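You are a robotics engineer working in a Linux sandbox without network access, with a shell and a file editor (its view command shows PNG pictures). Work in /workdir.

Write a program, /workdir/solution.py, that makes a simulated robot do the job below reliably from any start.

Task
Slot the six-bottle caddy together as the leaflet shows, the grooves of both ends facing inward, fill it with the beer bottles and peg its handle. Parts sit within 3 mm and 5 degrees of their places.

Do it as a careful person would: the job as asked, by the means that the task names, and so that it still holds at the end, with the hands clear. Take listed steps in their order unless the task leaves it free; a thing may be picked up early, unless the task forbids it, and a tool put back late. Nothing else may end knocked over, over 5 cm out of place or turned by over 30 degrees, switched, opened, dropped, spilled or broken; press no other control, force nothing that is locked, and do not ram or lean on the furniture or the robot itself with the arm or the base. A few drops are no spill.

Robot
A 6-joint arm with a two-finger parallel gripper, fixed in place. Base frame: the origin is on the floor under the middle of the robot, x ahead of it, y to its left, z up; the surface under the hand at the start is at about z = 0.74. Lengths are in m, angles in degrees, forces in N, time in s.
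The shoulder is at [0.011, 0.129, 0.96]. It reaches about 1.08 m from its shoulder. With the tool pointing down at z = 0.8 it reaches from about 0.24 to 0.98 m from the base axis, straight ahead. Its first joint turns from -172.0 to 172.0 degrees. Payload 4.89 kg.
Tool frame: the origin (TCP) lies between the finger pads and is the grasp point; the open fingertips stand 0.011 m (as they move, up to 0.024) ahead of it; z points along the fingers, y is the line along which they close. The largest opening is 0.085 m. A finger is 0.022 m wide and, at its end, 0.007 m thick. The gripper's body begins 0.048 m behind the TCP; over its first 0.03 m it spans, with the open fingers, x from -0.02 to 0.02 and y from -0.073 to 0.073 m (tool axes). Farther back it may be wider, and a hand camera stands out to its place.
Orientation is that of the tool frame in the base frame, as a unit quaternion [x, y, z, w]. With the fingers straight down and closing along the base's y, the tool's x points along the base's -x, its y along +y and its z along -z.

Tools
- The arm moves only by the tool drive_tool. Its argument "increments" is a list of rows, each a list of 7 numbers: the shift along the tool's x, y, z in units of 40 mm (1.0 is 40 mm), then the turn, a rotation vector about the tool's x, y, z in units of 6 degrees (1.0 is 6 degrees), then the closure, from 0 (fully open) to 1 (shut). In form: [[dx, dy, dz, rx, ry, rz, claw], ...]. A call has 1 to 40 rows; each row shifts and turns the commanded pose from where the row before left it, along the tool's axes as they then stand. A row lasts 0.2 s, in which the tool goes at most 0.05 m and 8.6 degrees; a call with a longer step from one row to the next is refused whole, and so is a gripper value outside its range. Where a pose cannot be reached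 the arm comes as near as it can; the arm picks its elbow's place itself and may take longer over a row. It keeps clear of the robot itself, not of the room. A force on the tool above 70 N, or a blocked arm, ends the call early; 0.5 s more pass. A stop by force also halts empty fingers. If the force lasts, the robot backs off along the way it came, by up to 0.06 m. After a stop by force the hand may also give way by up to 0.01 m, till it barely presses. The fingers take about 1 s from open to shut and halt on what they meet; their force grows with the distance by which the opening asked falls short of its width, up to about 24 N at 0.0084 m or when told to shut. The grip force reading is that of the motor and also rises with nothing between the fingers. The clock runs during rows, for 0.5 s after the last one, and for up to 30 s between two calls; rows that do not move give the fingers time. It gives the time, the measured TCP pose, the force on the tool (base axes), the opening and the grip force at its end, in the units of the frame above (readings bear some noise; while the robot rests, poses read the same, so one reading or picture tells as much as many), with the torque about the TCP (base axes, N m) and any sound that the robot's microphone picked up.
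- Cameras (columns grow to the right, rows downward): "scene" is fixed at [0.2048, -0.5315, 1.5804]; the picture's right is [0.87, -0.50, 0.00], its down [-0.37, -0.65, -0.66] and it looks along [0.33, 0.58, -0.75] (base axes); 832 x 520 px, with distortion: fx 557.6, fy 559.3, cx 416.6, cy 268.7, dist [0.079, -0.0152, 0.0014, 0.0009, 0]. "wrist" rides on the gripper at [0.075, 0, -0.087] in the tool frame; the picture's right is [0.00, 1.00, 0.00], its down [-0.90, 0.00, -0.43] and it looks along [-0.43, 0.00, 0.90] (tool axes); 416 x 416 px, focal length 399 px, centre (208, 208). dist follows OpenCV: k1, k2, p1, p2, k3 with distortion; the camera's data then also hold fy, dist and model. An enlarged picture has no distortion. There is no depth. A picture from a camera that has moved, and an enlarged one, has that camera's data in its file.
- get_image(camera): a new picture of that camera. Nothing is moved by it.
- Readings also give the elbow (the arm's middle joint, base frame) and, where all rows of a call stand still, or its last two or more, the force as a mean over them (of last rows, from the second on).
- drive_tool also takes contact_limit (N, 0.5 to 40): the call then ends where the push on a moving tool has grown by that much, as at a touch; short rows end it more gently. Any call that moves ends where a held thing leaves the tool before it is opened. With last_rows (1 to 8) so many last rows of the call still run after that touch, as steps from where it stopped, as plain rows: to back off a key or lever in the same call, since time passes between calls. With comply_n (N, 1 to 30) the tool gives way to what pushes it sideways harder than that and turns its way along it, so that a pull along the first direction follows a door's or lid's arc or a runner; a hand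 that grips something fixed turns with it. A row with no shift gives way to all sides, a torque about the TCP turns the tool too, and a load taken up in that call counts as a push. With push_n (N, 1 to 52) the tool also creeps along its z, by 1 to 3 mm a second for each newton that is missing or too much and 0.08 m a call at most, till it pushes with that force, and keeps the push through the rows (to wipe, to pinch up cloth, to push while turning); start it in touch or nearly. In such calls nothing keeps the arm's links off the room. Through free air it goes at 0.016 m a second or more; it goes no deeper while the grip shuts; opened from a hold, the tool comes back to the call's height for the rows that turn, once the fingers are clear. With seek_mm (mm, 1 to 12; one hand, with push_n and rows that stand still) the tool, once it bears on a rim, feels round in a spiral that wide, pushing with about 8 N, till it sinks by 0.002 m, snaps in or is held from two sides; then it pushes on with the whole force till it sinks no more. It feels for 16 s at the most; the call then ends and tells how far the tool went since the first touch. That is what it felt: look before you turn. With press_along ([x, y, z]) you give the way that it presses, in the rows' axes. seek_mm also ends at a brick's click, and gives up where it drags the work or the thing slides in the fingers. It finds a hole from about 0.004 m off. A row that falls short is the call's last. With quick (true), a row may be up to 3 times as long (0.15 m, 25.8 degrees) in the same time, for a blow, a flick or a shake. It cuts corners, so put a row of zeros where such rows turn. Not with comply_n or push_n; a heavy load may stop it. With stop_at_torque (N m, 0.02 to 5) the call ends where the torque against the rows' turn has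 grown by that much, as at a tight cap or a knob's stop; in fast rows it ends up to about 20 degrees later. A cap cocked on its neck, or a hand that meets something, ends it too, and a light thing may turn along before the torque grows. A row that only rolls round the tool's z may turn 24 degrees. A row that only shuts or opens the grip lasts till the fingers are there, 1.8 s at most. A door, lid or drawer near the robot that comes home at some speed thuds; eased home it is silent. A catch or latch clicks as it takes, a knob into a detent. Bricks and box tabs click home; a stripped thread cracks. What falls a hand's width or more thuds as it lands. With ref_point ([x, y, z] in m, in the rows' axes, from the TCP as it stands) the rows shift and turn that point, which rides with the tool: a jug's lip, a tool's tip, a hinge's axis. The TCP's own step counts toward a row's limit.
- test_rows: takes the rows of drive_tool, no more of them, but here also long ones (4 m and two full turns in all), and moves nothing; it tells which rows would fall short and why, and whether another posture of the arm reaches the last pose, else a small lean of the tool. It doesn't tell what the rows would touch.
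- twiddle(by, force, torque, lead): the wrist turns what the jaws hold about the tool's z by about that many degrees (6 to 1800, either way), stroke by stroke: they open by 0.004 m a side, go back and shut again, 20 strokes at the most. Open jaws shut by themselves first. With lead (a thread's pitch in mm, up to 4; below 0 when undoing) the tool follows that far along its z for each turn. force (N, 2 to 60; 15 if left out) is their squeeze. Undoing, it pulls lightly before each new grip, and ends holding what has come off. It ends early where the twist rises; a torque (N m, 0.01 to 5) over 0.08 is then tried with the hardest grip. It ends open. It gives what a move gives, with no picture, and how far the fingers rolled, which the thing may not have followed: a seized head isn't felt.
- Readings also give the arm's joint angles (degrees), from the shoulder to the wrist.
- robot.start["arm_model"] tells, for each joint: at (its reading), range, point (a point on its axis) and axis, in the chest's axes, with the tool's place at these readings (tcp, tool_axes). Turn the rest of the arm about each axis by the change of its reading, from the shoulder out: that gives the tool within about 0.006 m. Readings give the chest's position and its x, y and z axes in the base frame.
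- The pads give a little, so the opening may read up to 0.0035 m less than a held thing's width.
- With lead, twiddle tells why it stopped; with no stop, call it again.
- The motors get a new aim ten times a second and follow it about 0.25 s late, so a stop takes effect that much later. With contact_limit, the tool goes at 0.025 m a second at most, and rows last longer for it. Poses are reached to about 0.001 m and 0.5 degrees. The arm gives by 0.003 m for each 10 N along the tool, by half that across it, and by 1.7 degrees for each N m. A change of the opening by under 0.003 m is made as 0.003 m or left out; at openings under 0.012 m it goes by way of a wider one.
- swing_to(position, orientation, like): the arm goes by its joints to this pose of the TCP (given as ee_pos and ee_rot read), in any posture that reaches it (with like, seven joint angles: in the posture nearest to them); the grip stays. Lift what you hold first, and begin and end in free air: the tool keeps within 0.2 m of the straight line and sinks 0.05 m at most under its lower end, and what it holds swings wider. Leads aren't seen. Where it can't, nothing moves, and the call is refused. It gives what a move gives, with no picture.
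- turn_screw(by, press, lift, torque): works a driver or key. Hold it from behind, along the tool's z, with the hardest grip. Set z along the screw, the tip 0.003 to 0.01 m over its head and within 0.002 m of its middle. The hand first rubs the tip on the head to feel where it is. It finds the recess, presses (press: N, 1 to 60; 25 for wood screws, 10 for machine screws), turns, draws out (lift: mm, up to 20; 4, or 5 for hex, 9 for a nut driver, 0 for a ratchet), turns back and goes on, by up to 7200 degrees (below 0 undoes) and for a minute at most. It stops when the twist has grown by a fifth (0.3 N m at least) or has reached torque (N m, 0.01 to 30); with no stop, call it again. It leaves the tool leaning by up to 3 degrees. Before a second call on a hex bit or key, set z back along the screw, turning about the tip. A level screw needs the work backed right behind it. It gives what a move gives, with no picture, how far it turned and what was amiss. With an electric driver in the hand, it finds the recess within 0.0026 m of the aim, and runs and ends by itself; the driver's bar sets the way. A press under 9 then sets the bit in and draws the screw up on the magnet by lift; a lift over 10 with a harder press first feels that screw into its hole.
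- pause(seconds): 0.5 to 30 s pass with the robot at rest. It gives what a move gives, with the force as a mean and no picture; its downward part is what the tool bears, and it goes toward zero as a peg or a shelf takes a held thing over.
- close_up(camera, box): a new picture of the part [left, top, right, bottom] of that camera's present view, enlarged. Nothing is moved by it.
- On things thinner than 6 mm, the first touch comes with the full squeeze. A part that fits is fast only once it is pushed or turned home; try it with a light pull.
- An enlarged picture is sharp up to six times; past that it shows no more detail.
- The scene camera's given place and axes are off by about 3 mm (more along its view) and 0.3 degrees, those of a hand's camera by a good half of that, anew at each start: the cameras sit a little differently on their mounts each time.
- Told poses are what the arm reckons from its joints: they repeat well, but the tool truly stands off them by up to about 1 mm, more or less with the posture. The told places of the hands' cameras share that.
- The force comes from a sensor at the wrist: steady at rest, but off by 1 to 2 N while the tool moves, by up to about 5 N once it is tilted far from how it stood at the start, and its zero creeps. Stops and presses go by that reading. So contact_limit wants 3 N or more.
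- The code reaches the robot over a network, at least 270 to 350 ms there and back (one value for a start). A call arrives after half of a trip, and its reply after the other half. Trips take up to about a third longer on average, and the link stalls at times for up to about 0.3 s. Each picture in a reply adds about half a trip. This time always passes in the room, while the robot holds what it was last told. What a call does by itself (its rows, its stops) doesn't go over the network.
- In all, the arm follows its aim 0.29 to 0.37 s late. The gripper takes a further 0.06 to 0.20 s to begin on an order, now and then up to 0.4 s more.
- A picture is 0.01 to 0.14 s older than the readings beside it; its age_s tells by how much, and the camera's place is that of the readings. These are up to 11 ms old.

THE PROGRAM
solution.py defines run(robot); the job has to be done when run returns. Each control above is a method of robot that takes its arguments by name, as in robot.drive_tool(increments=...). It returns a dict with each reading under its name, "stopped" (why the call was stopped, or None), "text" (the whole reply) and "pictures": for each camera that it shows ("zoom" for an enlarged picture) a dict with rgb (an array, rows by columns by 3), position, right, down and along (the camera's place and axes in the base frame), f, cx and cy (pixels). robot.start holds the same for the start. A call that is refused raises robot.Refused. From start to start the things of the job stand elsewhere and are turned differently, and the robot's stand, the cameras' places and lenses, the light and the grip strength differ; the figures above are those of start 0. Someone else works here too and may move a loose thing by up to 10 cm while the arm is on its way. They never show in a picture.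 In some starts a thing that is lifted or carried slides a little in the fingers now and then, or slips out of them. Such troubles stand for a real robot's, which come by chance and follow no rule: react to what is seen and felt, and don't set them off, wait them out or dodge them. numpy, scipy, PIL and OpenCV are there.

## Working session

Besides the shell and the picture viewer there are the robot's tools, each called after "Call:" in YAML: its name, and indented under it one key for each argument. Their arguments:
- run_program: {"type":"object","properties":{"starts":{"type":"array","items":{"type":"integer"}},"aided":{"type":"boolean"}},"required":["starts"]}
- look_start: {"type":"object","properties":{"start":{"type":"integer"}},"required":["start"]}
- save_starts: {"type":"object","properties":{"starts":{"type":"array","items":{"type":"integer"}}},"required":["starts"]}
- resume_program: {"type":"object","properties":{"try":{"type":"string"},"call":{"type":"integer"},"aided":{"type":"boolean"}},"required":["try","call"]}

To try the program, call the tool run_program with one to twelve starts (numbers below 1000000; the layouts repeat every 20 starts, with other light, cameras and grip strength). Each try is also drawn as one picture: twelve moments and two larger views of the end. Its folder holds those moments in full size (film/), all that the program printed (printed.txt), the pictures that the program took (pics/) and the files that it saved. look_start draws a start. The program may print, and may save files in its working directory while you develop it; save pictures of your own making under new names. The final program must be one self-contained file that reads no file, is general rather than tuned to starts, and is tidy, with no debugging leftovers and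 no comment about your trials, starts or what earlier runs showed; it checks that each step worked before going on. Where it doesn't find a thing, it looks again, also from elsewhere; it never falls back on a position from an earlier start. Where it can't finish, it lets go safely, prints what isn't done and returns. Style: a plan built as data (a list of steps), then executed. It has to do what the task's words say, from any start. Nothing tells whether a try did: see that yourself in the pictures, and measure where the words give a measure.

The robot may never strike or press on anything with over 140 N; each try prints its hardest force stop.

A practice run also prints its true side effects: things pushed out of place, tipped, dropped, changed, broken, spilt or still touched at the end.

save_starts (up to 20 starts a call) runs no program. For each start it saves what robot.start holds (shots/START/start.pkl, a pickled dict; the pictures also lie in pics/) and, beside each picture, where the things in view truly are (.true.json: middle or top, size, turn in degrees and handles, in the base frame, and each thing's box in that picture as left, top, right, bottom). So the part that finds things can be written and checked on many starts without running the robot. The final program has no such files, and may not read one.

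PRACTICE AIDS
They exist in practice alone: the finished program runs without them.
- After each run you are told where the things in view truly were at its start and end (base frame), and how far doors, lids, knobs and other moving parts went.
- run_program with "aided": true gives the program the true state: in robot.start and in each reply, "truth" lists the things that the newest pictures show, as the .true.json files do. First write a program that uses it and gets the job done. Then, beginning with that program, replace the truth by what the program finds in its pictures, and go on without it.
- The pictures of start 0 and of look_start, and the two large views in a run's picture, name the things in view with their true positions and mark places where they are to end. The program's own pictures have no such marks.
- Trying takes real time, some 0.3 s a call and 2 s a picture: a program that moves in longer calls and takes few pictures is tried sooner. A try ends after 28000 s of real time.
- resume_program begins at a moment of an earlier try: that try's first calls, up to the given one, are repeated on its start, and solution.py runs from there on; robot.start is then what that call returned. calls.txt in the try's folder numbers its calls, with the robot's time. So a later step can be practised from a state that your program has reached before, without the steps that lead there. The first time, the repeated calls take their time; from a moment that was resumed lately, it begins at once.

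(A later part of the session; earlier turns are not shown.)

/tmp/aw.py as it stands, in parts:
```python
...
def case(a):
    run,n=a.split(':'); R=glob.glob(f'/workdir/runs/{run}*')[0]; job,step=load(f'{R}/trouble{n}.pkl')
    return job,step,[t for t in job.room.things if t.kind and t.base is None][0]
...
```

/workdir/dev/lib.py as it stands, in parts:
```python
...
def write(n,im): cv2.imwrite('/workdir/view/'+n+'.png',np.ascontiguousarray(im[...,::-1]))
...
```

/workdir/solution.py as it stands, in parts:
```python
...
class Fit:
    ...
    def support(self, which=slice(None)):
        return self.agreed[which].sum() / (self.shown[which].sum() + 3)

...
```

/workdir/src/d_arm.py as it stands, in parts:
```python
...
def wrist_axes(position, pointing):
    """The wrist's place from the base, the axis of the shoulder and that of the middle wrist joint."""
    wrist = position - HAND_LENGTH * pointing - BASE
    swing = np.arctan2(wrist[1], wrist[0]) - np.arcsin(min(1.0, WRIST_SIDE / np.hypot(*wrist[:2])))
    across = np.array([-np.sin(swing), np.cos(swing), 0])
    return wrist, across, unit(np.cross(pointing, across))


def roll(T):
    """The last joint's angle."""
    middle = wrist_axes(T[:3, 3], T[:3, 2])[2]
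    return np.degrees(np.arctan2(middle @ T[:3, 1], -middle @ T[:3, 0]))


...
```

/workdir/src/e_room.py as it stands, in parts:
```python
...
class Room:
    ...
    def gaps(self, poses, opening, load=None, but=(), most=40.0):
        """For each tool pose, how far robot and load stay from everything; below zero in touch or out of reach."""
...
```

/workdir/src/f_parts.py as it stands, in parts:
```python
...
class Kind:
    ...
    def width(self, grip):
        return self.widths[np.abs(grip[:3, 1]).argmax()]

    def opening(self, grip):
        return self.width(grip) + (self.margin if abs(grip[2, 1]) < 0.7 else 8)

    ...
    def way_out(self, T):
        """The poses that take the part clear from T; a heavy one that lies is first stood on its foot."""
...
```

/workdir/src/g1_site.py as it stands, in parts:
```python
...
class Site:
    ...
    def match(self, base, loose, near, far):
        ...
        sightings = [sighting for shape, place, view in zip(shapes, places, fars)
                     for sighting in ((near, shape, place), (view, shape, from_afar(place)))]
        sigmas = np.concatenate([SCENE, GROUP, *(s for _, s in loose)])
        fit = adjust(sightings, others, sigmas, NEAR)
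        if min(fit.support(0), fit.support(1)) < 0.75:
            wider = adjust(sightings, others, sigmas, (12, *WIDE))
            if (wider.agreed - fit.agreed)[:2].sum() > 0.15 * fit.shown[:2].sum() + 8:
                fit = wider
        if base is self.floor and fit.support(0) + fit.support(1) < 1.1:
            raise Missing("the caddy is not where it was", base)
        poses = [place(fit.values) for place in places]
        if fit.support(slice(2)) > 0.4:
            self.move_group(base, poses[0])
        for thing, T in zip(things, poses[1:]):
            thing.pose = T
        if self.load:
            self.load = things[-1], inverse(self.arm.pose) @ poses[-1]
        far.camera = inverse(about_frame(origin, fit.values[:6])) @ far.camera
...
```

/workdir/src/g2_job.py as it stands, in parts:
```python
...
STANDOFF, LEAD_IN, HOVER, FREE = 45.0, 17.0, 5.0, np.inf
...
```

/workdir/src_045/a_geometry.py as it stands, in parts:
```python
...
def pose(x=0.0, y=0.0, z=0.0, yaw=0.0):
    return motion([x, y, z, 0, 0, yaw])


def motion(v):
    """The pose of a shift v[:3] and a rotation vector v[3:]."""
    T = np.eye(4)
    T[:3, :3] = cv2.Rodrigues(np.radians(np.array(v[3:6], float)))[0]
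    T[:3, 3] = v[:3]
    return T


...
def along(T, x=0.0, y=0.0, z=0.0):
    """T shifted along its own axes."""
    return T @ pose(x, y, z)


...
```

```bash
cd /workdir; sed -n 331,500p src/g2_*.py; cat src/h_*.py; cat dev/debug.py; cat dev/sum.sh
```

```text
                log('  holes', self.holes(seat) - about(END_X), vector(inverse(self.floor.pose @ handle.seat) @ handle.pose))
                return self.take(handle, grip, (2, 0.5, 0.1, 0, 0.2, 0.5))
        raise Trouble("no room for the hand on the handle")

    def straighten(self, fitting):
        """Stands the ends upright, which lean along with the handle and stay so on the slats that they shift.

        The handle bears on the end that leans more and draws it back, and then lifts off both.
        """
        for _ in range(5):
            fitting.sight()
            leans = self.holes(fitting.goal()) - about(END_X)
            log('  holes', leans, fitting.miss())
            fitting.align(0, (2, 2, 2))
            if np.abs(leans).max() < 2.5:
                return
            k, home = np.abs(leans).argmax(), self.arm.pose
            side, ahead = 2 * k - 1, fitting.direction() * leans[k]
            bearing = about_frame(along(fitting.goal(), x=-side * END_X), [0, 0, 0, 0, 0.9 * side, 0]) @ home
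            path = between(home, shifted(home, ahead), 4) + [shifted(bearing, ahead)] * 2
            path += between(path[-1], bearing, 3) + [bearing]
            self.check(self.arm.drive(path + [shifted(home, UP * z) for z in np.repeat([0, 1.2, 2.4, 0], 3)]))

    def finish_handle(self, gate):
        """Pushes the handle on through the other end."""
        handle, = self.built(HANDLES)
        self.retake(handle)
        fitting = self.fitting = Fitting(self, self.floor, handle.seat @ AFLOAT, FORWARD)
        fitting.sight()
        if fitting.left() > gate[0] - 12:
            fitting.align(fitting.left(), (FREE, 1.5, 1.5))
            fitting.thread(*gate)
        fitting.advance(0, limit=5)
        self.straighten(Fitting(self, self.floor, handle.seat, FORWARD))
        self.let_go()
        self.sight(self.floor, (handle, (2, 0.5, 0.5, 0.2, 0.2, 0.2)))
        seat = self.floor.pose @ handle.seat
        log('  holes', self.holes(seat) - about(END_X), vector(inverse(seat) @ handle.pose))
        if np.abs(self.holes(seat) - about(END_X)).max() > 4.5 or np.linalg.norm((handle.pose - seat)[:3, 3]) > 2.3:
            raise Trouble("the handle and the ends do not sit in their places")

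    def peg(self, outward, gate):
        """Sets a peg in the handle's hole at the far or the near end."""
        handle, = self.built(HANDLES)
        side = np.sign(handle.pose[:3, 0] @ self.floor.pose[:3, 0]) * outward
        seats = [pose(side * PEG_X, 0, 28, 90 * (1 + side) + yaw) for yaw in range(-75, 76, 25)]
        self.lower(PEGS, handle, seats, [gate])

    def perches(self, part):
        """Poses in which a lying part is easy to take: a peg on its tray's free middle, a board across two caps."""
        kind = part.kind
        if kind is PEGS:
            middle = apply(part.home[0].pose, [-1, 80, 7.5])
            return [T for yaw in (0, 40, -40, 80, -80) for T in kind.turned(pose(*middle, yaw) @ LYING @ pose(z=20))]
        (_, thickness, height), caps = kind.widths, [bottle.pose[:3, 3] for bottle in self.spare(BOTTLES)]
        span, turns = (130, (0,)) if kind.shape is SLAT else (110, (0, -15, 15))
        pairs = [pose(*(a + b) / 2, np.degrees(np.arctan2(*(b - a)[1::-1])) + turn)
                 for a, b, turn in product(caps, caps, turns) if 60 < np.linalg.norm(b - a) < span]
        poses = [along(pair, 28 * (kind.shape is SLAT), -height / 2, thickness / 2) @ ON_FACE for pair in pairs]
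        return [T for grip in kind.grips for T in self.stances(part, poses, grip, DOWNWARD, (0, kind.lift), 2)]

    def perch(self, part):
        """Moves a part that lies awkwardly to a perch; tells whether a side hold on it was possible."""
        kind, rests = part.kind, self.perches(part) if part.kind.side_holds and part.pose[2, 2] < 0.5 else ()
        try:
            self.pick(*self.choose([part], kind.side_holds, rests, DOWNWARD, (0, LEAD_IN)))
        except Awkward:
            return False
        hold = self.load[1]
        for rest in self.stances(part, rests, inverse(hold), DOWNWARD, (0, LEAD_IN), -6)[:1]:
            self.go(shifted(rest, UP * LEAD_IN) @ inverse(hold))
        self.shift(DOWNWARD * (LEAD_IN - 1), 2, contact_limit=4)
        self.let_go()
        return True

    def drag(self, board):
        """Draws a lying board away from what it lies against, under the shut fingers; tells whether it could."""
        points, across = apply(board.pose, board.shape.skin), board.pose[:3, 2]
        if ON_FACE is not board.kind.fallen[0] or abs(across[2]) > 0.2:
            return False
        way = max((across, -across), key=lambda way: self.room.gap(points + 20 * way + 10 * UP, board))
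        top = np.r_[points.mean(0)[:2], points[:, 2].max() + fingertip(0) + 10] + 4 * way
        self.arm.grip(0)
        for _ in self.tour((tool_pose(top, heading(board.pose) + turn) for turn in (90, -90)), 0):
            self.shift(DOWNWARD * 14, 2, contact_limit=4)
            self.shift(20 * way, 3, push_n=6)
            self.shift(UP * STANDOFF)
            board.pose = shifted(board.pose, 20 * way)
            return True
        return False

    def make_room(self, part):
        """Stands the short dividers aside, on which the long one may have fallen; tells whether it moved any.

        They are pushed askew and hard to see then, so wide fingers take them by their outer ends.
        """
        arm, (tray, _) = self.arm, part.home
        shorts = [thing for thing in self.members(tray) if thing.kind is SHORT and part.kind is LONG]
        for short in shorts:
            holds = grips(np.sign(short.home[1][1, 3]) * 47, 12, (0,), (0, 180))
            tool = min((tray.pose @ short.home[1] @ hold for hold in holds), key=lambda T: abs(roll(T)))
            arm.grip(36)
            self.go(along(tool, z=-STANDOFF))
            if not arm.move(tool, 5, contact_limit=4):
                arm.grip(0)
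            if abs(arm.width - SHORT.widths[1]) < 3.5:
                self.load, short.base = (short, inverse(tool) @ tray.pose @ short.home[1]), None
                self.shift(UP * 20, 4)
                self.shift(tray.pose[:3, 0] * 105)
                self.shift(DOWNWARD * 20, 2, contact_limit=4)
                self.let_go()
            else:
                self.recover(None)
        return not all(short.base for short in shorts)

    def regain(self, part):
        while not self.find_part(part):
            if not self.make_room(part):
                raise Lost(f"the {part.kind.name} was not found again")

    def recover(self, trouble):
        """Gets clear, back along the way in, and looks for what went missing."""
        arm, fitting, self.fitting = self.arm, self.fitting, None
        if self.load and self.load[0].base is self.floor:
            if fitting and fitting.left() < fitting.start - 4:
                self.shift(fitting.direction() * -3, 3)
                self.shift(fitting.direction() * (fitting.left() - fitting.start), 3, contact_limit=5)
            self.let_go()
        elif self.load and fitting:
            fitting.back_out(fitting.start)
        elif not self.load:
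            arm.grip(max(arm.width + 12, 30) if arm.asked == 0 else arm.asked)
            if self.room.gaps([arm.pose], arm.width)[0] < 10:
                arm.move(along(arm.pose, z=-STANDOFF), 5, contact_limit=10)
        if isinstance(trouble, Missing) and trouble.thing is self.floor:
            self.find_group(self.floor)
        elif isinstance(trouble, Missing) and trouble.thing.base is not self.floor:
            self.regain(trouble.thing)
        elif isinstance(trouble, Awkward) and not self.perch(trouble.thing):
            if not (self.make_room(trouble.thing) or self.drag(trouble.thing)):
                raise Lost(f"the {trouble.thing.kind.name} can't be taken as it lies")
            self.regain(trouble.thing)

    def withdraw(self):
        """Sets down what is still held, where it came from, and takes the hand clear."""
        if self.load and self.load[0].base is None:
            part, hold = self.load
            tray, seat = part.home
            for _ in self.tour((along(T, z=part.kind.lift + 10) @ inverse(hold) for T in part.kind.turned(tray.pose @ seat)), 0):
                self.shift(DOWNWARD * (part.kind.lift + 12), 2, contact_limit=4)
                break
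            else:
                return
        if self.load:
            self.let_go()
        self.park()


# ---------------------------------------------------------------- the plan

# The leaflet stands behind the caddy and leans back; this wedge, placed by the caddy's floor, holds it.
LEAFLET = Shape().solid([(x, y, z) for y in about(230) for x, z in ((145, 0), (400, 0), (210, 250), (400, 250))])


def slats(kind, layer):
    return [(kind.name, Job.place, kind, pose(0, y, 28 * layer), [(SHOULDER - 28 * (layer - 1), (0.9, 0.55, FREE))])
            for y in about(GROOVE_Y)]


PLAN = [
    ("find the parts", Job.survey),
    *[("end", Job.place, ENDS, pose(x, 0, 0, yaw), [(TENON, (0.55, 0.9, FREE))]) for x, yaw in ((END_X, 180), (-END_X, 0))],
    *slats(MAPLE, 1), *slats(RED, 2), *slats(MAPLE, 3),
    ("long divider", Job.place, LONG, pose(0, 0, 60), [(END_TOP + 6, (3, FREE, FREE)), (6, (0.7, 0.5, FREE), 1, True)]),
    *[("short divider", Job.place, SHORT, pose(x, 0, 60, 90), [(84, (1.1, FREE, FREE)), (30, (0.75, 0.75, FREE))])
      for x in about(NOTCH_X)],
    *[("bottle", Job.place, BOTTLES, pose(x, y, 166), [(165, (3, 3, FREE)), (84, (2.5, 2.5, FREE)), (3, (1, 1, FREE))])
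      for x in (2 * NOTCH_X, 0, -2 * NOTCH_X) for y in about(NOTCH_X)],
    ("handle, first end", Job.start_handle, (END_X + 6 + HANDLE_HALF, (FREE, 0.7, 0.8), 9)),
    ("handle, second end", Job.finish_handle, (HANDLE_HALF - END_X + 6, (FREE, 0.7, 0.8), 9)),
    *[("peg", Job.peg, outward, (15.5, (0.55, 0.55, FREE))) for outward in (1, -1)],
]


def carry_out(job, action, arguments):
    """Tries a step a few times; gives what stood in its way, if it can't be done."""
    trouble = None
    for _ in range(9):
        try:
            if trouble:
                job.recover(trouble)
            return action(job, *arguments)
        except (Trouble, job.arm.robot.Refused) as new:
            trouble = new
            if isinstance(trouble, Lost):
                break
    return trouble


def run(robot):
    job = Job(robot)
    for done, (_, action, *arguments) in enumerate(PLAN):
        trouble = carry_out(job, action, arguments)
        if trouble:
            print(f"Stopped: {trouble}. Not done: {', '.join(name for name, *_ in PLAN[done:])}.")
            break
    else:
        print("The caddy is built, filled and pegged.")
    try:
        job.recover(None)
        job.withdraw()
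    except (Trouble, robot.Refused) as trouble:
        print(f"The hand could not withdraw: {trouble}.")
# ---- development wrapper
import pickle,sys,os,time,traceback,io
np.set_printoptions(precision=2,suppress=True,linewidth=200)
LOG=open('log.txt','w'); ORDER=open('order.txt','w'); FITS=open('fits.pkl','wb'); TRUTH=open('truth.pkl','wb')
def log(*a): print(*a,file=LOG,flush=True)
class Proxy:
    def __init__(s,r,n=0): s.r=r; s.n=n; s.start=r.start
    def __getattr__(s,k):
        f=getattr(s.r,k)
        if k=='Refused': return f
        def g(**kw):
            s.n+=1; out=f(**kw)
            for p in (out.get('pictures') or {}).values(): p['n']=s.n; ORDER.write(f'{s.n}\n'); ORDER.flush()
            if out.get('pictures') and out.get('truth'): pickle.dump((s.n,JOB[0].arm.pose if JOB else None,out['truth']),TRUTH); TRUTH.flush()
            if k=='drive_tool':
                rows=np.array(kw['increments']); o={a:b for a,b in kw.items() if a!='increments'}
                snd={a:b for a,b in out.items() if a not in KNOWN}
                log(f"   d{s.n} t{out['time']:.0f} r{len(rows)}",np.round(np.array(out['ee_pos'])*1000,1),'F',np.array(out['contact_force']),'M',np.array(out['wrist_torque'])+np.cross(Rotation.from_quat(out['ee_rot']).as_matrix()[:,2]*.142,out['contact_force']),'w%.1f'%(out['width']*1000),o or '',(out['stopped'] or '')[:60],snd or '',EXTRA(out))
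            return out
        return g
KNOWN={'stopped','text','time','ee_pos','ee_rot','contact_force','wrist_torque','width','grip_force','joint angles','elbow','chest position','chest axes','pictures','truth','mean force',"joints allow a turn about the tool's z of"}
EXTRA=lambda out:''
_print=print
_vinit=View.__init__
def vinit(s,p): _vinit(s,p); s.n=p.get('n',0)
View.__init__=vinit
_adjust=adjust
def adjust(sightings,bl,sigmas,reaches):
    t=time.time(); f=_adjust(sightings,bl,sigmas,reaches)
    recs=[]
    for v,sh,pl in sightings:
        a=visible_edges(v,sh,pl(f.values),[*bl,*[(s,at(f.values)) for w,s,at in sightings if w.rgb is v.rgb and at is not pl]]); recs.append((v.n,a[1].astype('f4')))
    inner=any(f.name in ('new_hold','scour') for f in traceback.extract_stack(limit=7))
    if not inner: pickle.dump(recs,FITS); FITS.flush()
    if len(reaches) and not QUIET and not inner and sys._getframe(2).f_code.co_name not in ('<genexpr>',) and sys._getframe(3).f_code.co_name not in ('<genexpr>','spot','slid'): log('  fit',sorted({v.n for v,*_ in sightings}),*[f.values[i:i+6] for i in range(6*(len(f.values)>12 or len(sightings)==2),len(f.values),6)],'sup',(f.agreed/(f.shown+3)),f.shown.astype(int),'%.1fs'%(time.time()-t))
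    return f
QUIET=False
def trace(cls,name,after):
    f=getattr(cls,name)
    def g(s,*a,**k):
        r=f(s,*a,**k); after(s,r,*a,**k); return r
    setattr(cls,name,g)
trace(Fitting,'feel',lambda s,r,level,*a:log('  feel',[int(i) for i in r],'level %.1f left %.1f'%(level,s.left()),'miss',s.miss().ravel(),'felt',vector(s.felt)))
trace(Fitting,'align',lambda s,r,left,*a:log('  align',s.arm.robot.n,s.miss(left).ravel()))
trace(Fitting,'advance',lambda s,r,left,*a,**k:log('  advance %.1f -> %.1f'%(left,s.left())))
trace(Job,'choose',lambda s,r,parts,grips,*a:log('  choose',r[0].pose[:3,3],'grip',[i for i,g in enumerate(grips) if g is r[1]],'roll',round(roll(r[0].pose@r[1]))))
NAMED={k:v for k,v in list(globals().items()) if isinstance(v,(Shape,Kind))}
def save(job,i,extra=None):
    nm={id(v):k for k,v in NAMED.items()}
    class P(pickle.Pickler):
        def persistent_id(s,o):
            if id(o) in nm: return nm[id(o)]
            if isinstance(o,Proxy): return 'robot'
            if isinstance(o,type) and o.__name__ in ('Job','Arm','Room','Thing','Shape','View','Fitting'): return o.__name__
    P(open(f'state{i}.pkl' if extra is None else f'{i}.pkl','wb')).dump((job,job.arm.robot.n if extra is None else extra))
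View.__getstate__=lambda s:{k:v for k,v in s.__dict__.items() if k not in ('tone','layers')}
def _setstate(s,d): s.__dict__.update(d); s.tone=cv2.GaussianBlur(np.sqrt(s.rgb.astype(np.float32)+8),(0,0),0.7); s.layers=[s.tone]
View.__setstate__=_setstate
_match=Site.match
def match(s,*a):
    save(s,f'match{a[2].n}',a); return _match(s,*a)
Site.match=match
JOB=[]
def restore(path,robot):
    class U(pickle.Unpickler):
        def persistent_load(s,k): return robot if k=='robot' else globals()[k]
    job,robot.n=U(open(path,'rb')).load(); job.__dict__.setdefault('backdrop',None); return job
_recover=Job.recover
def recover(s,e):
    if e:
        r=s.arm.robot; log('TROUBLE',r.n,repr(e)); print(STEP[0],r.n,e); save(s,f'trouble{r.n}',STEP[0])
        r.get_image(camera='wrist'); r.get_image(camera='scene')
    _recover(s,e)
Job.recover=recover
trace(Site,'new_hold',lambda s,r,n,f,b:r and log('  SLID' if travel(s.load[0].shape,s.gripped,s.load[1])>2.5 else '  rehold',n.n,'show'*b,vector(inverse(pose(z=14))@s.gripped@inverse(s.load[1])@pose(z=14))[[0,2,4]]))
STEP=[0]
def run(robot):
    robot=Proxy(robot); first=0
    pending=[]
    if RESUME and RESUME[1]>30:
        job=restore(f'/workdir/runs/{RESUME[0]}/trouble{RESUME[1]}.pkl',robot); first,robot.n=robot.n,RESUME[1]
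        pending=[Missing('resumed',[t for t in job.room.things if t.kind and t.base is None][0])]
    elif RESUME: job=restore(f'/workdir/runs/{RESUME[0]}/state{RESUME[1]}.pkl',robot); first=RESUME[1]
    else: job=Job(robot)
    t0=time.time(); JOB.append(job)
    try:
        for i,(name,action,*args) in list(enumerate(PLAN))[first:LAST]:
            STEP[0]=i; save(job,i); log(f'STEP {i} {name} call {robot.n} real {time.time()-t0:.0f} cpu {time.process_time():.0f}')
            def act(*a):
                if pending: raise pending.pop()
                return action(*a)
            e=carry_out(job,act,args)
            if e: log('GAVE UP',repr(e)); print('gave up',i,e); break
        else: save(job,i+1); print('done')
        log(f'END call {robot.n} real {time.time()-t0:.0f} cpu {time.process_time():.0f}')
        job.recover(None); job.withdraw(); robot.get_image(camera='scene')
    except Exception as e:
        log('FAILED',traceback.format_exc()); print('step',STEP,repr(e))
#!/bin/bash
# usage: sum.sh prefix: one block per run
for d in /workdir/runs/$1*; do echo "== $(basename $d) $(grep -E '^(END)' $d/log.txt) taps $(grep -c 'feel \[[0-9]' $d/log.txt)"; awk '/^STEP/{s=$2} /^TROUBLE|^GAVE|^FAILED|SLID/{print "  " s, $0}' $d/log.txt | cut -c1-110 | head -${2:-8}; done
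```

```bash
cd /workdir; grep -nE "STEP|TROUBLE|choose|confirm|placed" runs/049_start129/log.txt | head -30; cat /tmp/aw.py; ls runs/049_start129/*.pkl | grep -v match
```

```text
1:STEP 0 find the parts call 0 real 0 cpu 0
38:STEP 1 end call 29 real 174 cpu 39
39:  choose [ 752.39 -240.23  760.35] grip [0] roll 150
71:  placed [-0.18  0.18  0.03 -0.03 -0.03 -0.1 ] floor [738.35 187.07 758.43  -0.01   0.04  87.53]
72:STEP 2 end call 59 real 235 cpu 42
73:  choose [784.36 605.57 760.35] grip [7] roll -147
87:TROUBLE 72 Missing('the end slipped out of the fingers')
98:  confirm [82, 84] [782.27 607.28 761.64  -5.78  -5.72 -90.19] [0.97 0.9 ] 0.92
99:  choose [782.27 607.28 761.64] grip [15] roll -60
110:TROUBLE 95 Missing('the caddy is not where it was')
119:TROUBLE 103 Missing('the caddy is not where it was')
128:TROUBLE 111 Missing('the caddy is not where it was')
137:TROUBLE 119 Missing('the caddy is not where it was')
146:TROUBLE 127 Missing('the caddy is not where it was')
155:TROUBLE 135 Missing('the caddy is not where it was')
164:TROUBLE 143 Missing('the caddy is not where it was')
import sys; sys.path.insert(0,'/workdir/dev')
exec(open('/workdir/dev/lib.py').read())
def log(*a): pass
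def case(a):
    run,n=a.split(':'); R=glob.glob(f'/workdir/runs/{run}*')[0]; job,step=load(f'{R}/trouble{n}.pkl')
    return job,step,[t for t in job.room.things if t.kind and t.base is None][0]
if __name__=='__main__':
  for a in sys.argv[1:]:
    job,step,part=case(a); kind=part.kind; print(a,kind.name,part.pose[:3,3],'z axis',part.pose[:3,2],'in tray',(inverse(part.home[0].pose)@part.pose)[:3,3])
    for nm,gs in (('grip',kind.grips),('side',kind.side_holds)):
      out=[]
      for g in gs:
        best=(-1000,)
        for T in kind.turned(part.pose):
            tool=T@g
            g1=job.room.gaps([along(tool,z=-s*STANDOFF) for s in (0,.5,1)],kind.opening(g),but=[part],most=8).min()
            g2=job.room.gaps([W@g for W in kind.way_out(T)],kind.width(g),but=[part],most=8).min()
            best=max(best,(round(min(g1,g2),1),round(g1,1),round(g2,1)))
        out.append(tuple(map(float,best[1:])))
      print(' ',nm,out)
runs/049_start129/fits.pkl
runs/049_start129/state0.pkl
runs/049_start129/state1.pkl
runs/049_start129/state2.pkl
runs/049_start129/trouble103.pkl
runs/049_start129/trouble111.pkl
runs/049_start129/trouble119.pkl
runs/049_start129/trouble127.pkl
runs/049_start129/trouble135.pkl
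runs/049_start129/trouble143.pkl
runs/049_start129/trouble72.pkl
runs/049_start129/trouble95.pkl
runs/049_start129/truth.pkl
```

```bash
cd /workdir; awk '/^STEP 11/{p=1} /^STEP 12/{p=0} p' runs/049_start126/log.txt | grep -E "feel|TROUBLE|advance|placed|choose|SLID|rehold" | cut -c1-200; echo; awk '/^STEP 19/{p=1} /^STEP 20/{p=0} p' runs/049_start123/log.txt | grep -E "feel|TROUBLE|advance|placed|choose|SLID|rehold|holes" | cut -c1-200; echo;  awk '/^STEP 17/{p=1} /^STEP 18/{p=0} p' runs/049_start127/log.txt | cut -c1-200 | head -24
```

```text
  choose [496.91 371.24 811.95] grip [0] roll -47
  rehold 377 show [ 0.22  0.55 -0.24]
  feel [] level 84.0 left 75.7 miss [ 0.26  0.05 75.77  0.25 -0.16 75.66] felt [0. 0. 0. 0. 0. 0.]
  advance 35.0 -> 34.8
  feel [0] level 30.0 left 28.2 miss [ 0.13 -0.32 28.43  0.13 -0.54 27.99] felt [0. 0. 0. 0. 0. 0.]
  feel [0] level 30.0 left 28.3 miss [-0.09  0.14 28.44 -0.1   0.08 28.15] felt [-0.48  0.36 -0.    0.    0.   -0.05]
  feel [0] level 30.0 left 27.6 miss [-0.04 -0.02 27.67 -0.04 -0.36 27.6 ] felt [-0.34 -0.76  0.    0.    0.    0.07]
  feel [0] level 30.0 left 27.6 miss [-0.68 -0.43 27.87 -0.68 -0.67 27.38] felt [ 0.91 -0.63  0.    0.    0.   -0.05]
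  feel [0] level 30.0 left 28.1 miss [-0.3   0.06 28.27 -0.3  -0.09 27.99] felt [ 0.81  0.43 -0.    0.    0.   -0.01]
  feel [0] level 30.0 left 27.4 miss [-0.35 -0.05 27.6  -0.36 -0.15 27.25] felt [-0.15 -0.87 -0.    0.    0.    0.  ]
  feel [0] level 30.0 left 28.1 miss [-0.14  0.07 28.25 -0.14 -0.07 27.91] felt [-0.22  1.25  0.    0.    0.    0.01]
  feel [0] level 30.0 left 28.1 miss [-0.65  0.11 28.4  -0.65 -0.2  27.9 ] felt [ 1.59  0.56 -0.    0.    0.    0.13]
  feel [0] level 30.0 left 27.6 miss [-0.28 -0.28 27.73 -0.28 -0.15 27.5 ] felt [-1.41  0.17  0.    0.    0.    0.02]
TROUBLE 444 Trouble('the short divider does not go in')
  SLID 449 show [ 0.66  1.45 -1.16]
  feel [] level 84.0 left 75.3 miss [-0.89  0.22 75.24 -0.89  0.3  75.35] felt [0. 0. 0. 0. 0. 0.]
  advance 35.0 -> 34.7
  feel [0] level 30.0 left 27.7 miss [-0.09 -0.34 27.8  -0.09 -0.32 27.59] felt [0. 0. 0. 0. 0. 0.]
  feel [0] level 30.0 left 27.5 miss [-0.38 -0.47 27.66 -0.38 -0.43 27.43] felt [-0.48  0.36 -0.    0.    0.   -0.05]
  feel [0] level 30.0 left 27.5 miss [-0.31  0.19 27.65 -0.31  0.23 27.4 ] felt [ 0.91 -0.63  0.    0.    0.   -0.05]
  feel [] level 30.0 left 21.1 miss [-0.33 -0.25 21.07 -0.33 -0.11 21.16] felt [-0.64 -0.93 -0.    0.    0.   -0.  ]
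  advance 0.0 -> -1.9
  placed [-0.42 -1.19  0.05 -0.    0.    0.33] floor [616.54 130.07 759.82   0.01  -0.02  85.98]

  holes [-0.18  0.66] [-101.99    0.36   -0.08   -0.09   -1.31    0.09]
  advance 39.0 -> 39.5
  feel [0] level 34.0 left 21.5 miss [-21.5   -0.13  -0.24] felt [0. 0. 0. 0. 0. 0.]
  feel [0] level 34.0 left 21.3 miss [-21.31   0.5    0.22] felt [0.   0.21 0.38 0.12 0.   0.  ]
  feel [0] level 34.0 left 22.3 miss [-22.35  -0.16   0.07] felt [ 0.    0.31 -0.93 -0.04  0.    0.  ]
  feel [0] level 34.0 left 21.0 miss [-20.97   0.34  -0.43] felt [-0.   -1.09  0.3   0.2   0.    0.  ]
  feel [0] level 34.0 left 21.0 miss [-20.95   0.08   1.01] felt [-0.    0.97 -0.19  0.14  0.    0.  ]
  feel [0] level 34.0 left 20.8 miss [-20.77  -0.06   0.01] felt [-0.   -0.75 -1.38 -0.12  0.    0.  ]
  feel [0] level 34.0 left 20.7 miss [-20.69  -0.22   0.41] felt [ 0.   -0.07  1.22 -0.07  0.    0.  ]
  feel [0] level 34.0 left 21.1 miss [-21.07  -0.09  -0.12] felt [0.   0.83 1.1  0.21 0.   0.  ]
  feel [0] level 34.0 left 23.8 miss [-23.84   0.42  -0.05] felt [ 0.    0.52 -2.21 -0.13  0.    0.  ]
TROUBLE 836 Trouble('the handle does not go in')
  holes [-0.63 -0.16] [-90.2    0.44  -0.16   0.01   4.17   0.11]
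  advance 39.0 -> 39.7
  feel [0] level 34.0 left 20.4 miss [-20.36   0.15   0.5 ] felt [0. 0. 0. 0. 0. 0.]
  feel [0] level 34.0 left 19.5 miss [-19.5   -0.04   0.84] felt [-0.   -0.47  0.21  0.13  0.    0.  ]
  feel [0] level 34.0 left 22.2 miss [-22.2    0.28   0.03] felt [ 0.   -0.2  -0.96  0.08  0.    0.  ]
  feel [] level 34.0 left 15.2 miss [-15.22  -0.68   0.15] felt [-0.    0.16  0.84  0.03  0.    0.  ]
  advance 0.0 -> 0.6
  holes [5.32 7.41] [[-0.44  0.07  2.59]]
  holes [-1.46  6.72] [[-0.69 -0.44 -0.06]]
  holes [-0.91  4.69] [[ 0.05  0.31 -1.27]]
  holes [-0.8   3.61] [[-0.1   0.15 -1.53]]
  holes [-0.32  2.69] [[ 0.02 -0.3  -1.4 ]]
  holes [ 0.26 -0.04] [-0.09 -0.45 -0.65 -0.02  0.03 -0.14]

STEP 17 bottle call 613 real 1435 cpu 153
  choose [ 707.36 -278.73  784.69] grip [2] roll -10
   d614 t1390 r38 [ 700.3 -322.4  813.4] F [2.7 3.  2.2] M [ 0.16 -0.15  0.07] w48.0    
   d615 t1392 r2 [ 704.  -324.   807.7] F [-0.2  9.1 26. ] M [ 1.14 -0.61  0.24] w48.0    
  fit [616] [-1.01 -0.84 -0.24  0.    0.   -0.57] sup [0.7] [214] 0.0s
   d617 t1394 r10 [ 704.6 -323.2  806. ] F [2.5 2.6 1.7] M [ 0.11 -0.13  0.04] w48.0 {'contact_limit': 6} stopped in row 3: the force on the tool changed by as much a {'stopped in row 3': "the force o
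   d618 t1395 r16 [ 704.3 -320.9  806. ] F [3.4 3.3 4.5] M [ 0.26 -0.2   0.08] w48.0 {'contact_limit': 6} stopped in row 3: the force on the tool changed by as much a {'stopped in row 3': "the force o
TROUBLE 618 Missing('the fingers met something at the bottle')
   d621 t1398 r1 [ 704.8 -321.1  806.3] F [3.5 4.5 6.8] M [ 0.37 -0.27  0.08] w48.0    
   d622 t1405 r30 [ 535.8 -131.1 1171.8] F [ 0.8 -0.3 -0.5] M [-0.01 -0.    0.01] w48.0    
  fit [623, 624] sup [0.44 0.73] [279 368] 0.1s
  fit [623, 624] sup [0.47 0.67] [276 341] 0.1s
  fit [623, 624] sup [0.42 0.7 ] [283 342] 0.1s
  fit [623, 624] sup [0.36 0.55] [218 361] 0.1s
   d625 t1413 r18 [ 694.9 -215.1 1022.2] F [-0.5  0.1 -0.1] M [-0.02  0.01 -0.01] w48.0    
   d627 t1419 r24 [ 695.9 -174.  1021.9] F [ 0.5 -0.2 -0.4] M [-0.02 -0.    0.01] w48.0    
   d629 t1428 r34 [ 719.6 -215.9 1021.8] F [ 0.4  0.3 -0.2] M [-0.01 -0.02 -0.01] w48.0    
  confirm [626, 628, 630] [ 707.17 -278.71  784.63   81.68   46.69  -46.03] [0.73 0.72 0.68] 0.61
   d631 t1433 r15 [ 699.7 -125.6 1073. ] F [ 0.1 -0.3 -0.5] M [-0.   -0.02 -0.  ] w48.0    
   d633 t1439 r23 [ 700.9  -84.3 1072.7] F [ 0.3 -0.9 -0.5] M [-0.01 -0.   -0.01] w48.0    
   d635 t1448 r33 [ 725.2 -125.5 1071.9] F [ 0.1  0.9 -0.5] M [-0.02  0.01 -0.01] w48.0    
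  confirm [632, 634, 636] [ 715.55 -109.04  917.13    1.25    1.38    3.17] [0.4  0.58 0.3 ] 0.26
   d637 t1455 r22 [ 635.7 -280.  1129.4] F [ 0.4  0.1 -0.5] M [-0.01 -0.01 -0.  ] w48.0    
  fit [638, 639] sup [0.66 0.71] [ 87 113] 0.1s
```

```bash
cd /workdir; cat > /tmp/e129.py <<'E'
exec(open('/tmp/aw.py').read().split("if __name__")[0])
job,step,part=case('049_start129:72')
part.pose=motion([782.27,607.28,761.64,-5.78,-5.72,-90.19]); kind=part.kind
print(part.pose[:3,2], (inverse(part.home[0].pose@part.home[1])@part.pose).round(2))
for i,g in enumerate(kind.grips):
    T=part.pose; tool=T@g
    g1=job.room.gaps([along(tool,z=-s*STANDOFF) for s in (0,.5,1)],kind.opening(g),but=[part],most=8).min()
    g2=job.room.gaps([W@g for W in kind.way_out(T)],kind.width(g),but=[part],most=8).min()
    H=part.home[0].pose@part.home[1]
    g3=job.room.gaps([along(H@g,z=-s*STANDOFF) for s in (0,.5,1)],kind.opening(g),but=[part],most=8).min()
    print(i,round(g1,1),round(g2,1),round(g3,1),round(roll(tool)), np.linalg.norm(wrist_axes(tool[:3,3],tool[:3,2])[0]).round())
E
OMP_NUM_THREADS=1 python3 /tmp/e129.py; sed -n 99,112p runs/049_start129/log.txt | cut -c1-220; cat dev/lib.py | head -30
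```

```text
[0.   0.13 0.99] [[ 0.99  0.   -0.13 -1.03]
 [-0.    1.    0.   -1.56]
 [ 0.13 -0.    0.99  1.05]
 [ 0.    0.    0.    1.  ]]
0 -1000 -1000 -1000 35 1005.0
1 -1000 -1000 -1000 -145 1005.0
2 -1000 -1000 -1000 33 1053.0
3 -1000 -1000 -1000 -145 954.0
4 -1000 -1000 -1000 35 954.0
5 -1000 -1000 -1000 -147 1053.0
6 -1000 -1000 -1000 31 1090.0
7 8 -1000 8 -146 910.0
8 8 -1000 8 34 910.0
9 -1000 -1000 -1000 -149 1090.0
10 -1000 -1000 -1000 27 1119.0
11 8 8 8 -149 872.0
12 8 8 8 31 872.0
13 -1000 -1000 -1000 -153 1119.0
14 -1000 -1000 -1000 146 1116.0
15 8 8 8 -60 877.0
16 -1000 -1000 -1000 154 1130.0
17 8 8 8 -59 854.0
18 -1000 -1000 -1000 140 1099.0
19 8 8 8 -61 903.0
20 -1000 -1000 -1000 163 1139.0
21 3 7 -31 -55 835.0
  choose [782.27 607.28 761.64] grip [15] roll -60
   d85 t236 r1 [ 641.   606.4 1073.5] F [ 0.5 -0.1 -0.1] M [-0.   -0.03  0.04] w72.0    
   d86 t242 r25 [782.1 586.3 981.4] F [0.7 0.7 1.9] M [-0.05  0.03  0.05] w72.0    
  fit [87] [-1.15 -0.29 -0.18  0.    0.    0.13] sup [0.95] [248] 0.1s
   d88 t246 r10 [780.9 615.5 945.3] F [0.5 0.3 1.3] M [-0.03  0.01  0.05] w72.0 {'contact_limit': 6}   
  fit [89] [-0.12  0.17  0.07  0.    0.   -0.08] sup [0.78] [275] 0.0s
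   d90 t249 r1 [781.1 615.4 945.8] F [1.3 0.7 3.8] M [ 0.18 -0.02 -0.01] w49.9    
   d91 t251 r7 [781.1 618.6 970.9] F [ 0.4  0.9 -0.8] M [-0.17  0.02  0.02] w49.9    
   d93 t260 r37 [ 718.3   88.9 1179.7] F [ 0.9  0.3 -2.4] M [0.08 0.12 0.06] w49.9    
  fit [94, 95] [-0.4   0.21  0.13  0.03  0.01 -0.11] [-0.01 -0.   -0.15  0.15 -0.07  0.05] sup [0.   0.96 0.72 0.94] [  0 343 249 176] 0.2s
  fit [94, 95] [-0.4   0.22  0.12  0.03  0.01 -0.11] [-0.   -0.01 -0.15  0.15 -0.07  0.05] sup [0.   0.96 0.73 0.94] [  0 343 248 176] 0.2s
TROUBLE 95 Missing('the caddy is not where it was')
   d98 t266 r13 [ 660.6  187.4 1167.7] F [ 0.2  0.4 -1.4] M [-0.   -0.11  0.04] w49.9    
  fit [99, 100] sup [0.21 0.91] [381 436] 0.2s
import glob,pickle,sys,time,json
exec(''.join(open(f).read() for f in sorted(glob.glob('/workdir/src/[a-h]*.py'))))
np.set_printoptions(precision=2,suppress=True,linewidth=170)
def toolpose(r):
    T=np.eye(4); T[:3,:3]=Rotation.from_quat(r['ee_rot']).as_matrix(); T[:3,3]=np.array(r['ee_pos'])*1000; return T
def draw(view,bodies,k=2,blockers=()):
    im=cv2.resize(view.rgb,None,fx=k,fy=k,interpolation=cv2.INTER_CUBIC)
    for shape,T in bodies:
        px=visible_edges(view,shape,T,list(blockers))[1]
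        for p in px: cv2.circle(im,(int((p[0]*k-.5)*16),int((p[1]*k-.5)*16)),12,(0,255,0),-1,cv2.LINE_AA,4)
    return im
def write(n,im): cv2.imwrite('/workdir/view/'+n+'.png',np.ascontiguousarray(im[...,::-1]))
def grid(ims,c):
    ims=list(ims)
    while len(ims)%c: ims.append(np.zeros_like(ims[0]))
    return np.vstack([np.hstack(ims[i:i+c]) for i in range(0,len(ims),c)])
def _setstate(s,d): s.__dict__.update(d); s.tone=cv2.GaussianBlur(np.sqrt(s.rgb.astype(np.float32)+8),(0,0),0.7); s.layers=[s.tone]
View.__setstate__=_setstate
def load(path):
    class U(pickle.Unpickler):
        def persistent_load(s,k): return None if k=='robot' else globals()[k]
    return U(open(path,'rb')).load()
def pictures(run):
    R=glob.glob(f'/workdir/runs/{run}*')[0]
    order=[int(l) for l in open(R+'/order.txt')]
    return dict(zip(order[::-1],sorted(glob.glob(R+'/pics/*.png'),key=lambda f:int(f.split('/')[-1].split('_')[0]))[::-1]))
def getview(path,fix=None):
    d=json.load(open(path[:-4]+'.json')); d['rgb']=cv2.imread(path)[...,::-1].copy(); v=View(d)
    if fix is not None: v.camera=v.told@fix
    return v
```

```bash
cd /workdir; cp -r src src_049; python3 - <<'E'
p='src/g1_site.py'; s=open(p).read()
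old="""        if base is self.floor and fit.support(0) + fit.support(1) < 1.1:
"""
new="""        if base is self.floor and sum(fit.support(k) - 0.55 for k in (0, 1) if fit.shown[k] > 20) < 0:
"""
assert old in s; open(p,'w').write(s.replace(old,new))
E
rm -rf runs/049_start12[0135679] runs/049_start130 runs/034_* runs/035_* runs/044_*; dev/build.sh; tail -3 solution.py
```

```text
        log('FAILED',traceback.format_exc()); print('step',STEP,repr(e))
LAST=99
RESUME=None
```

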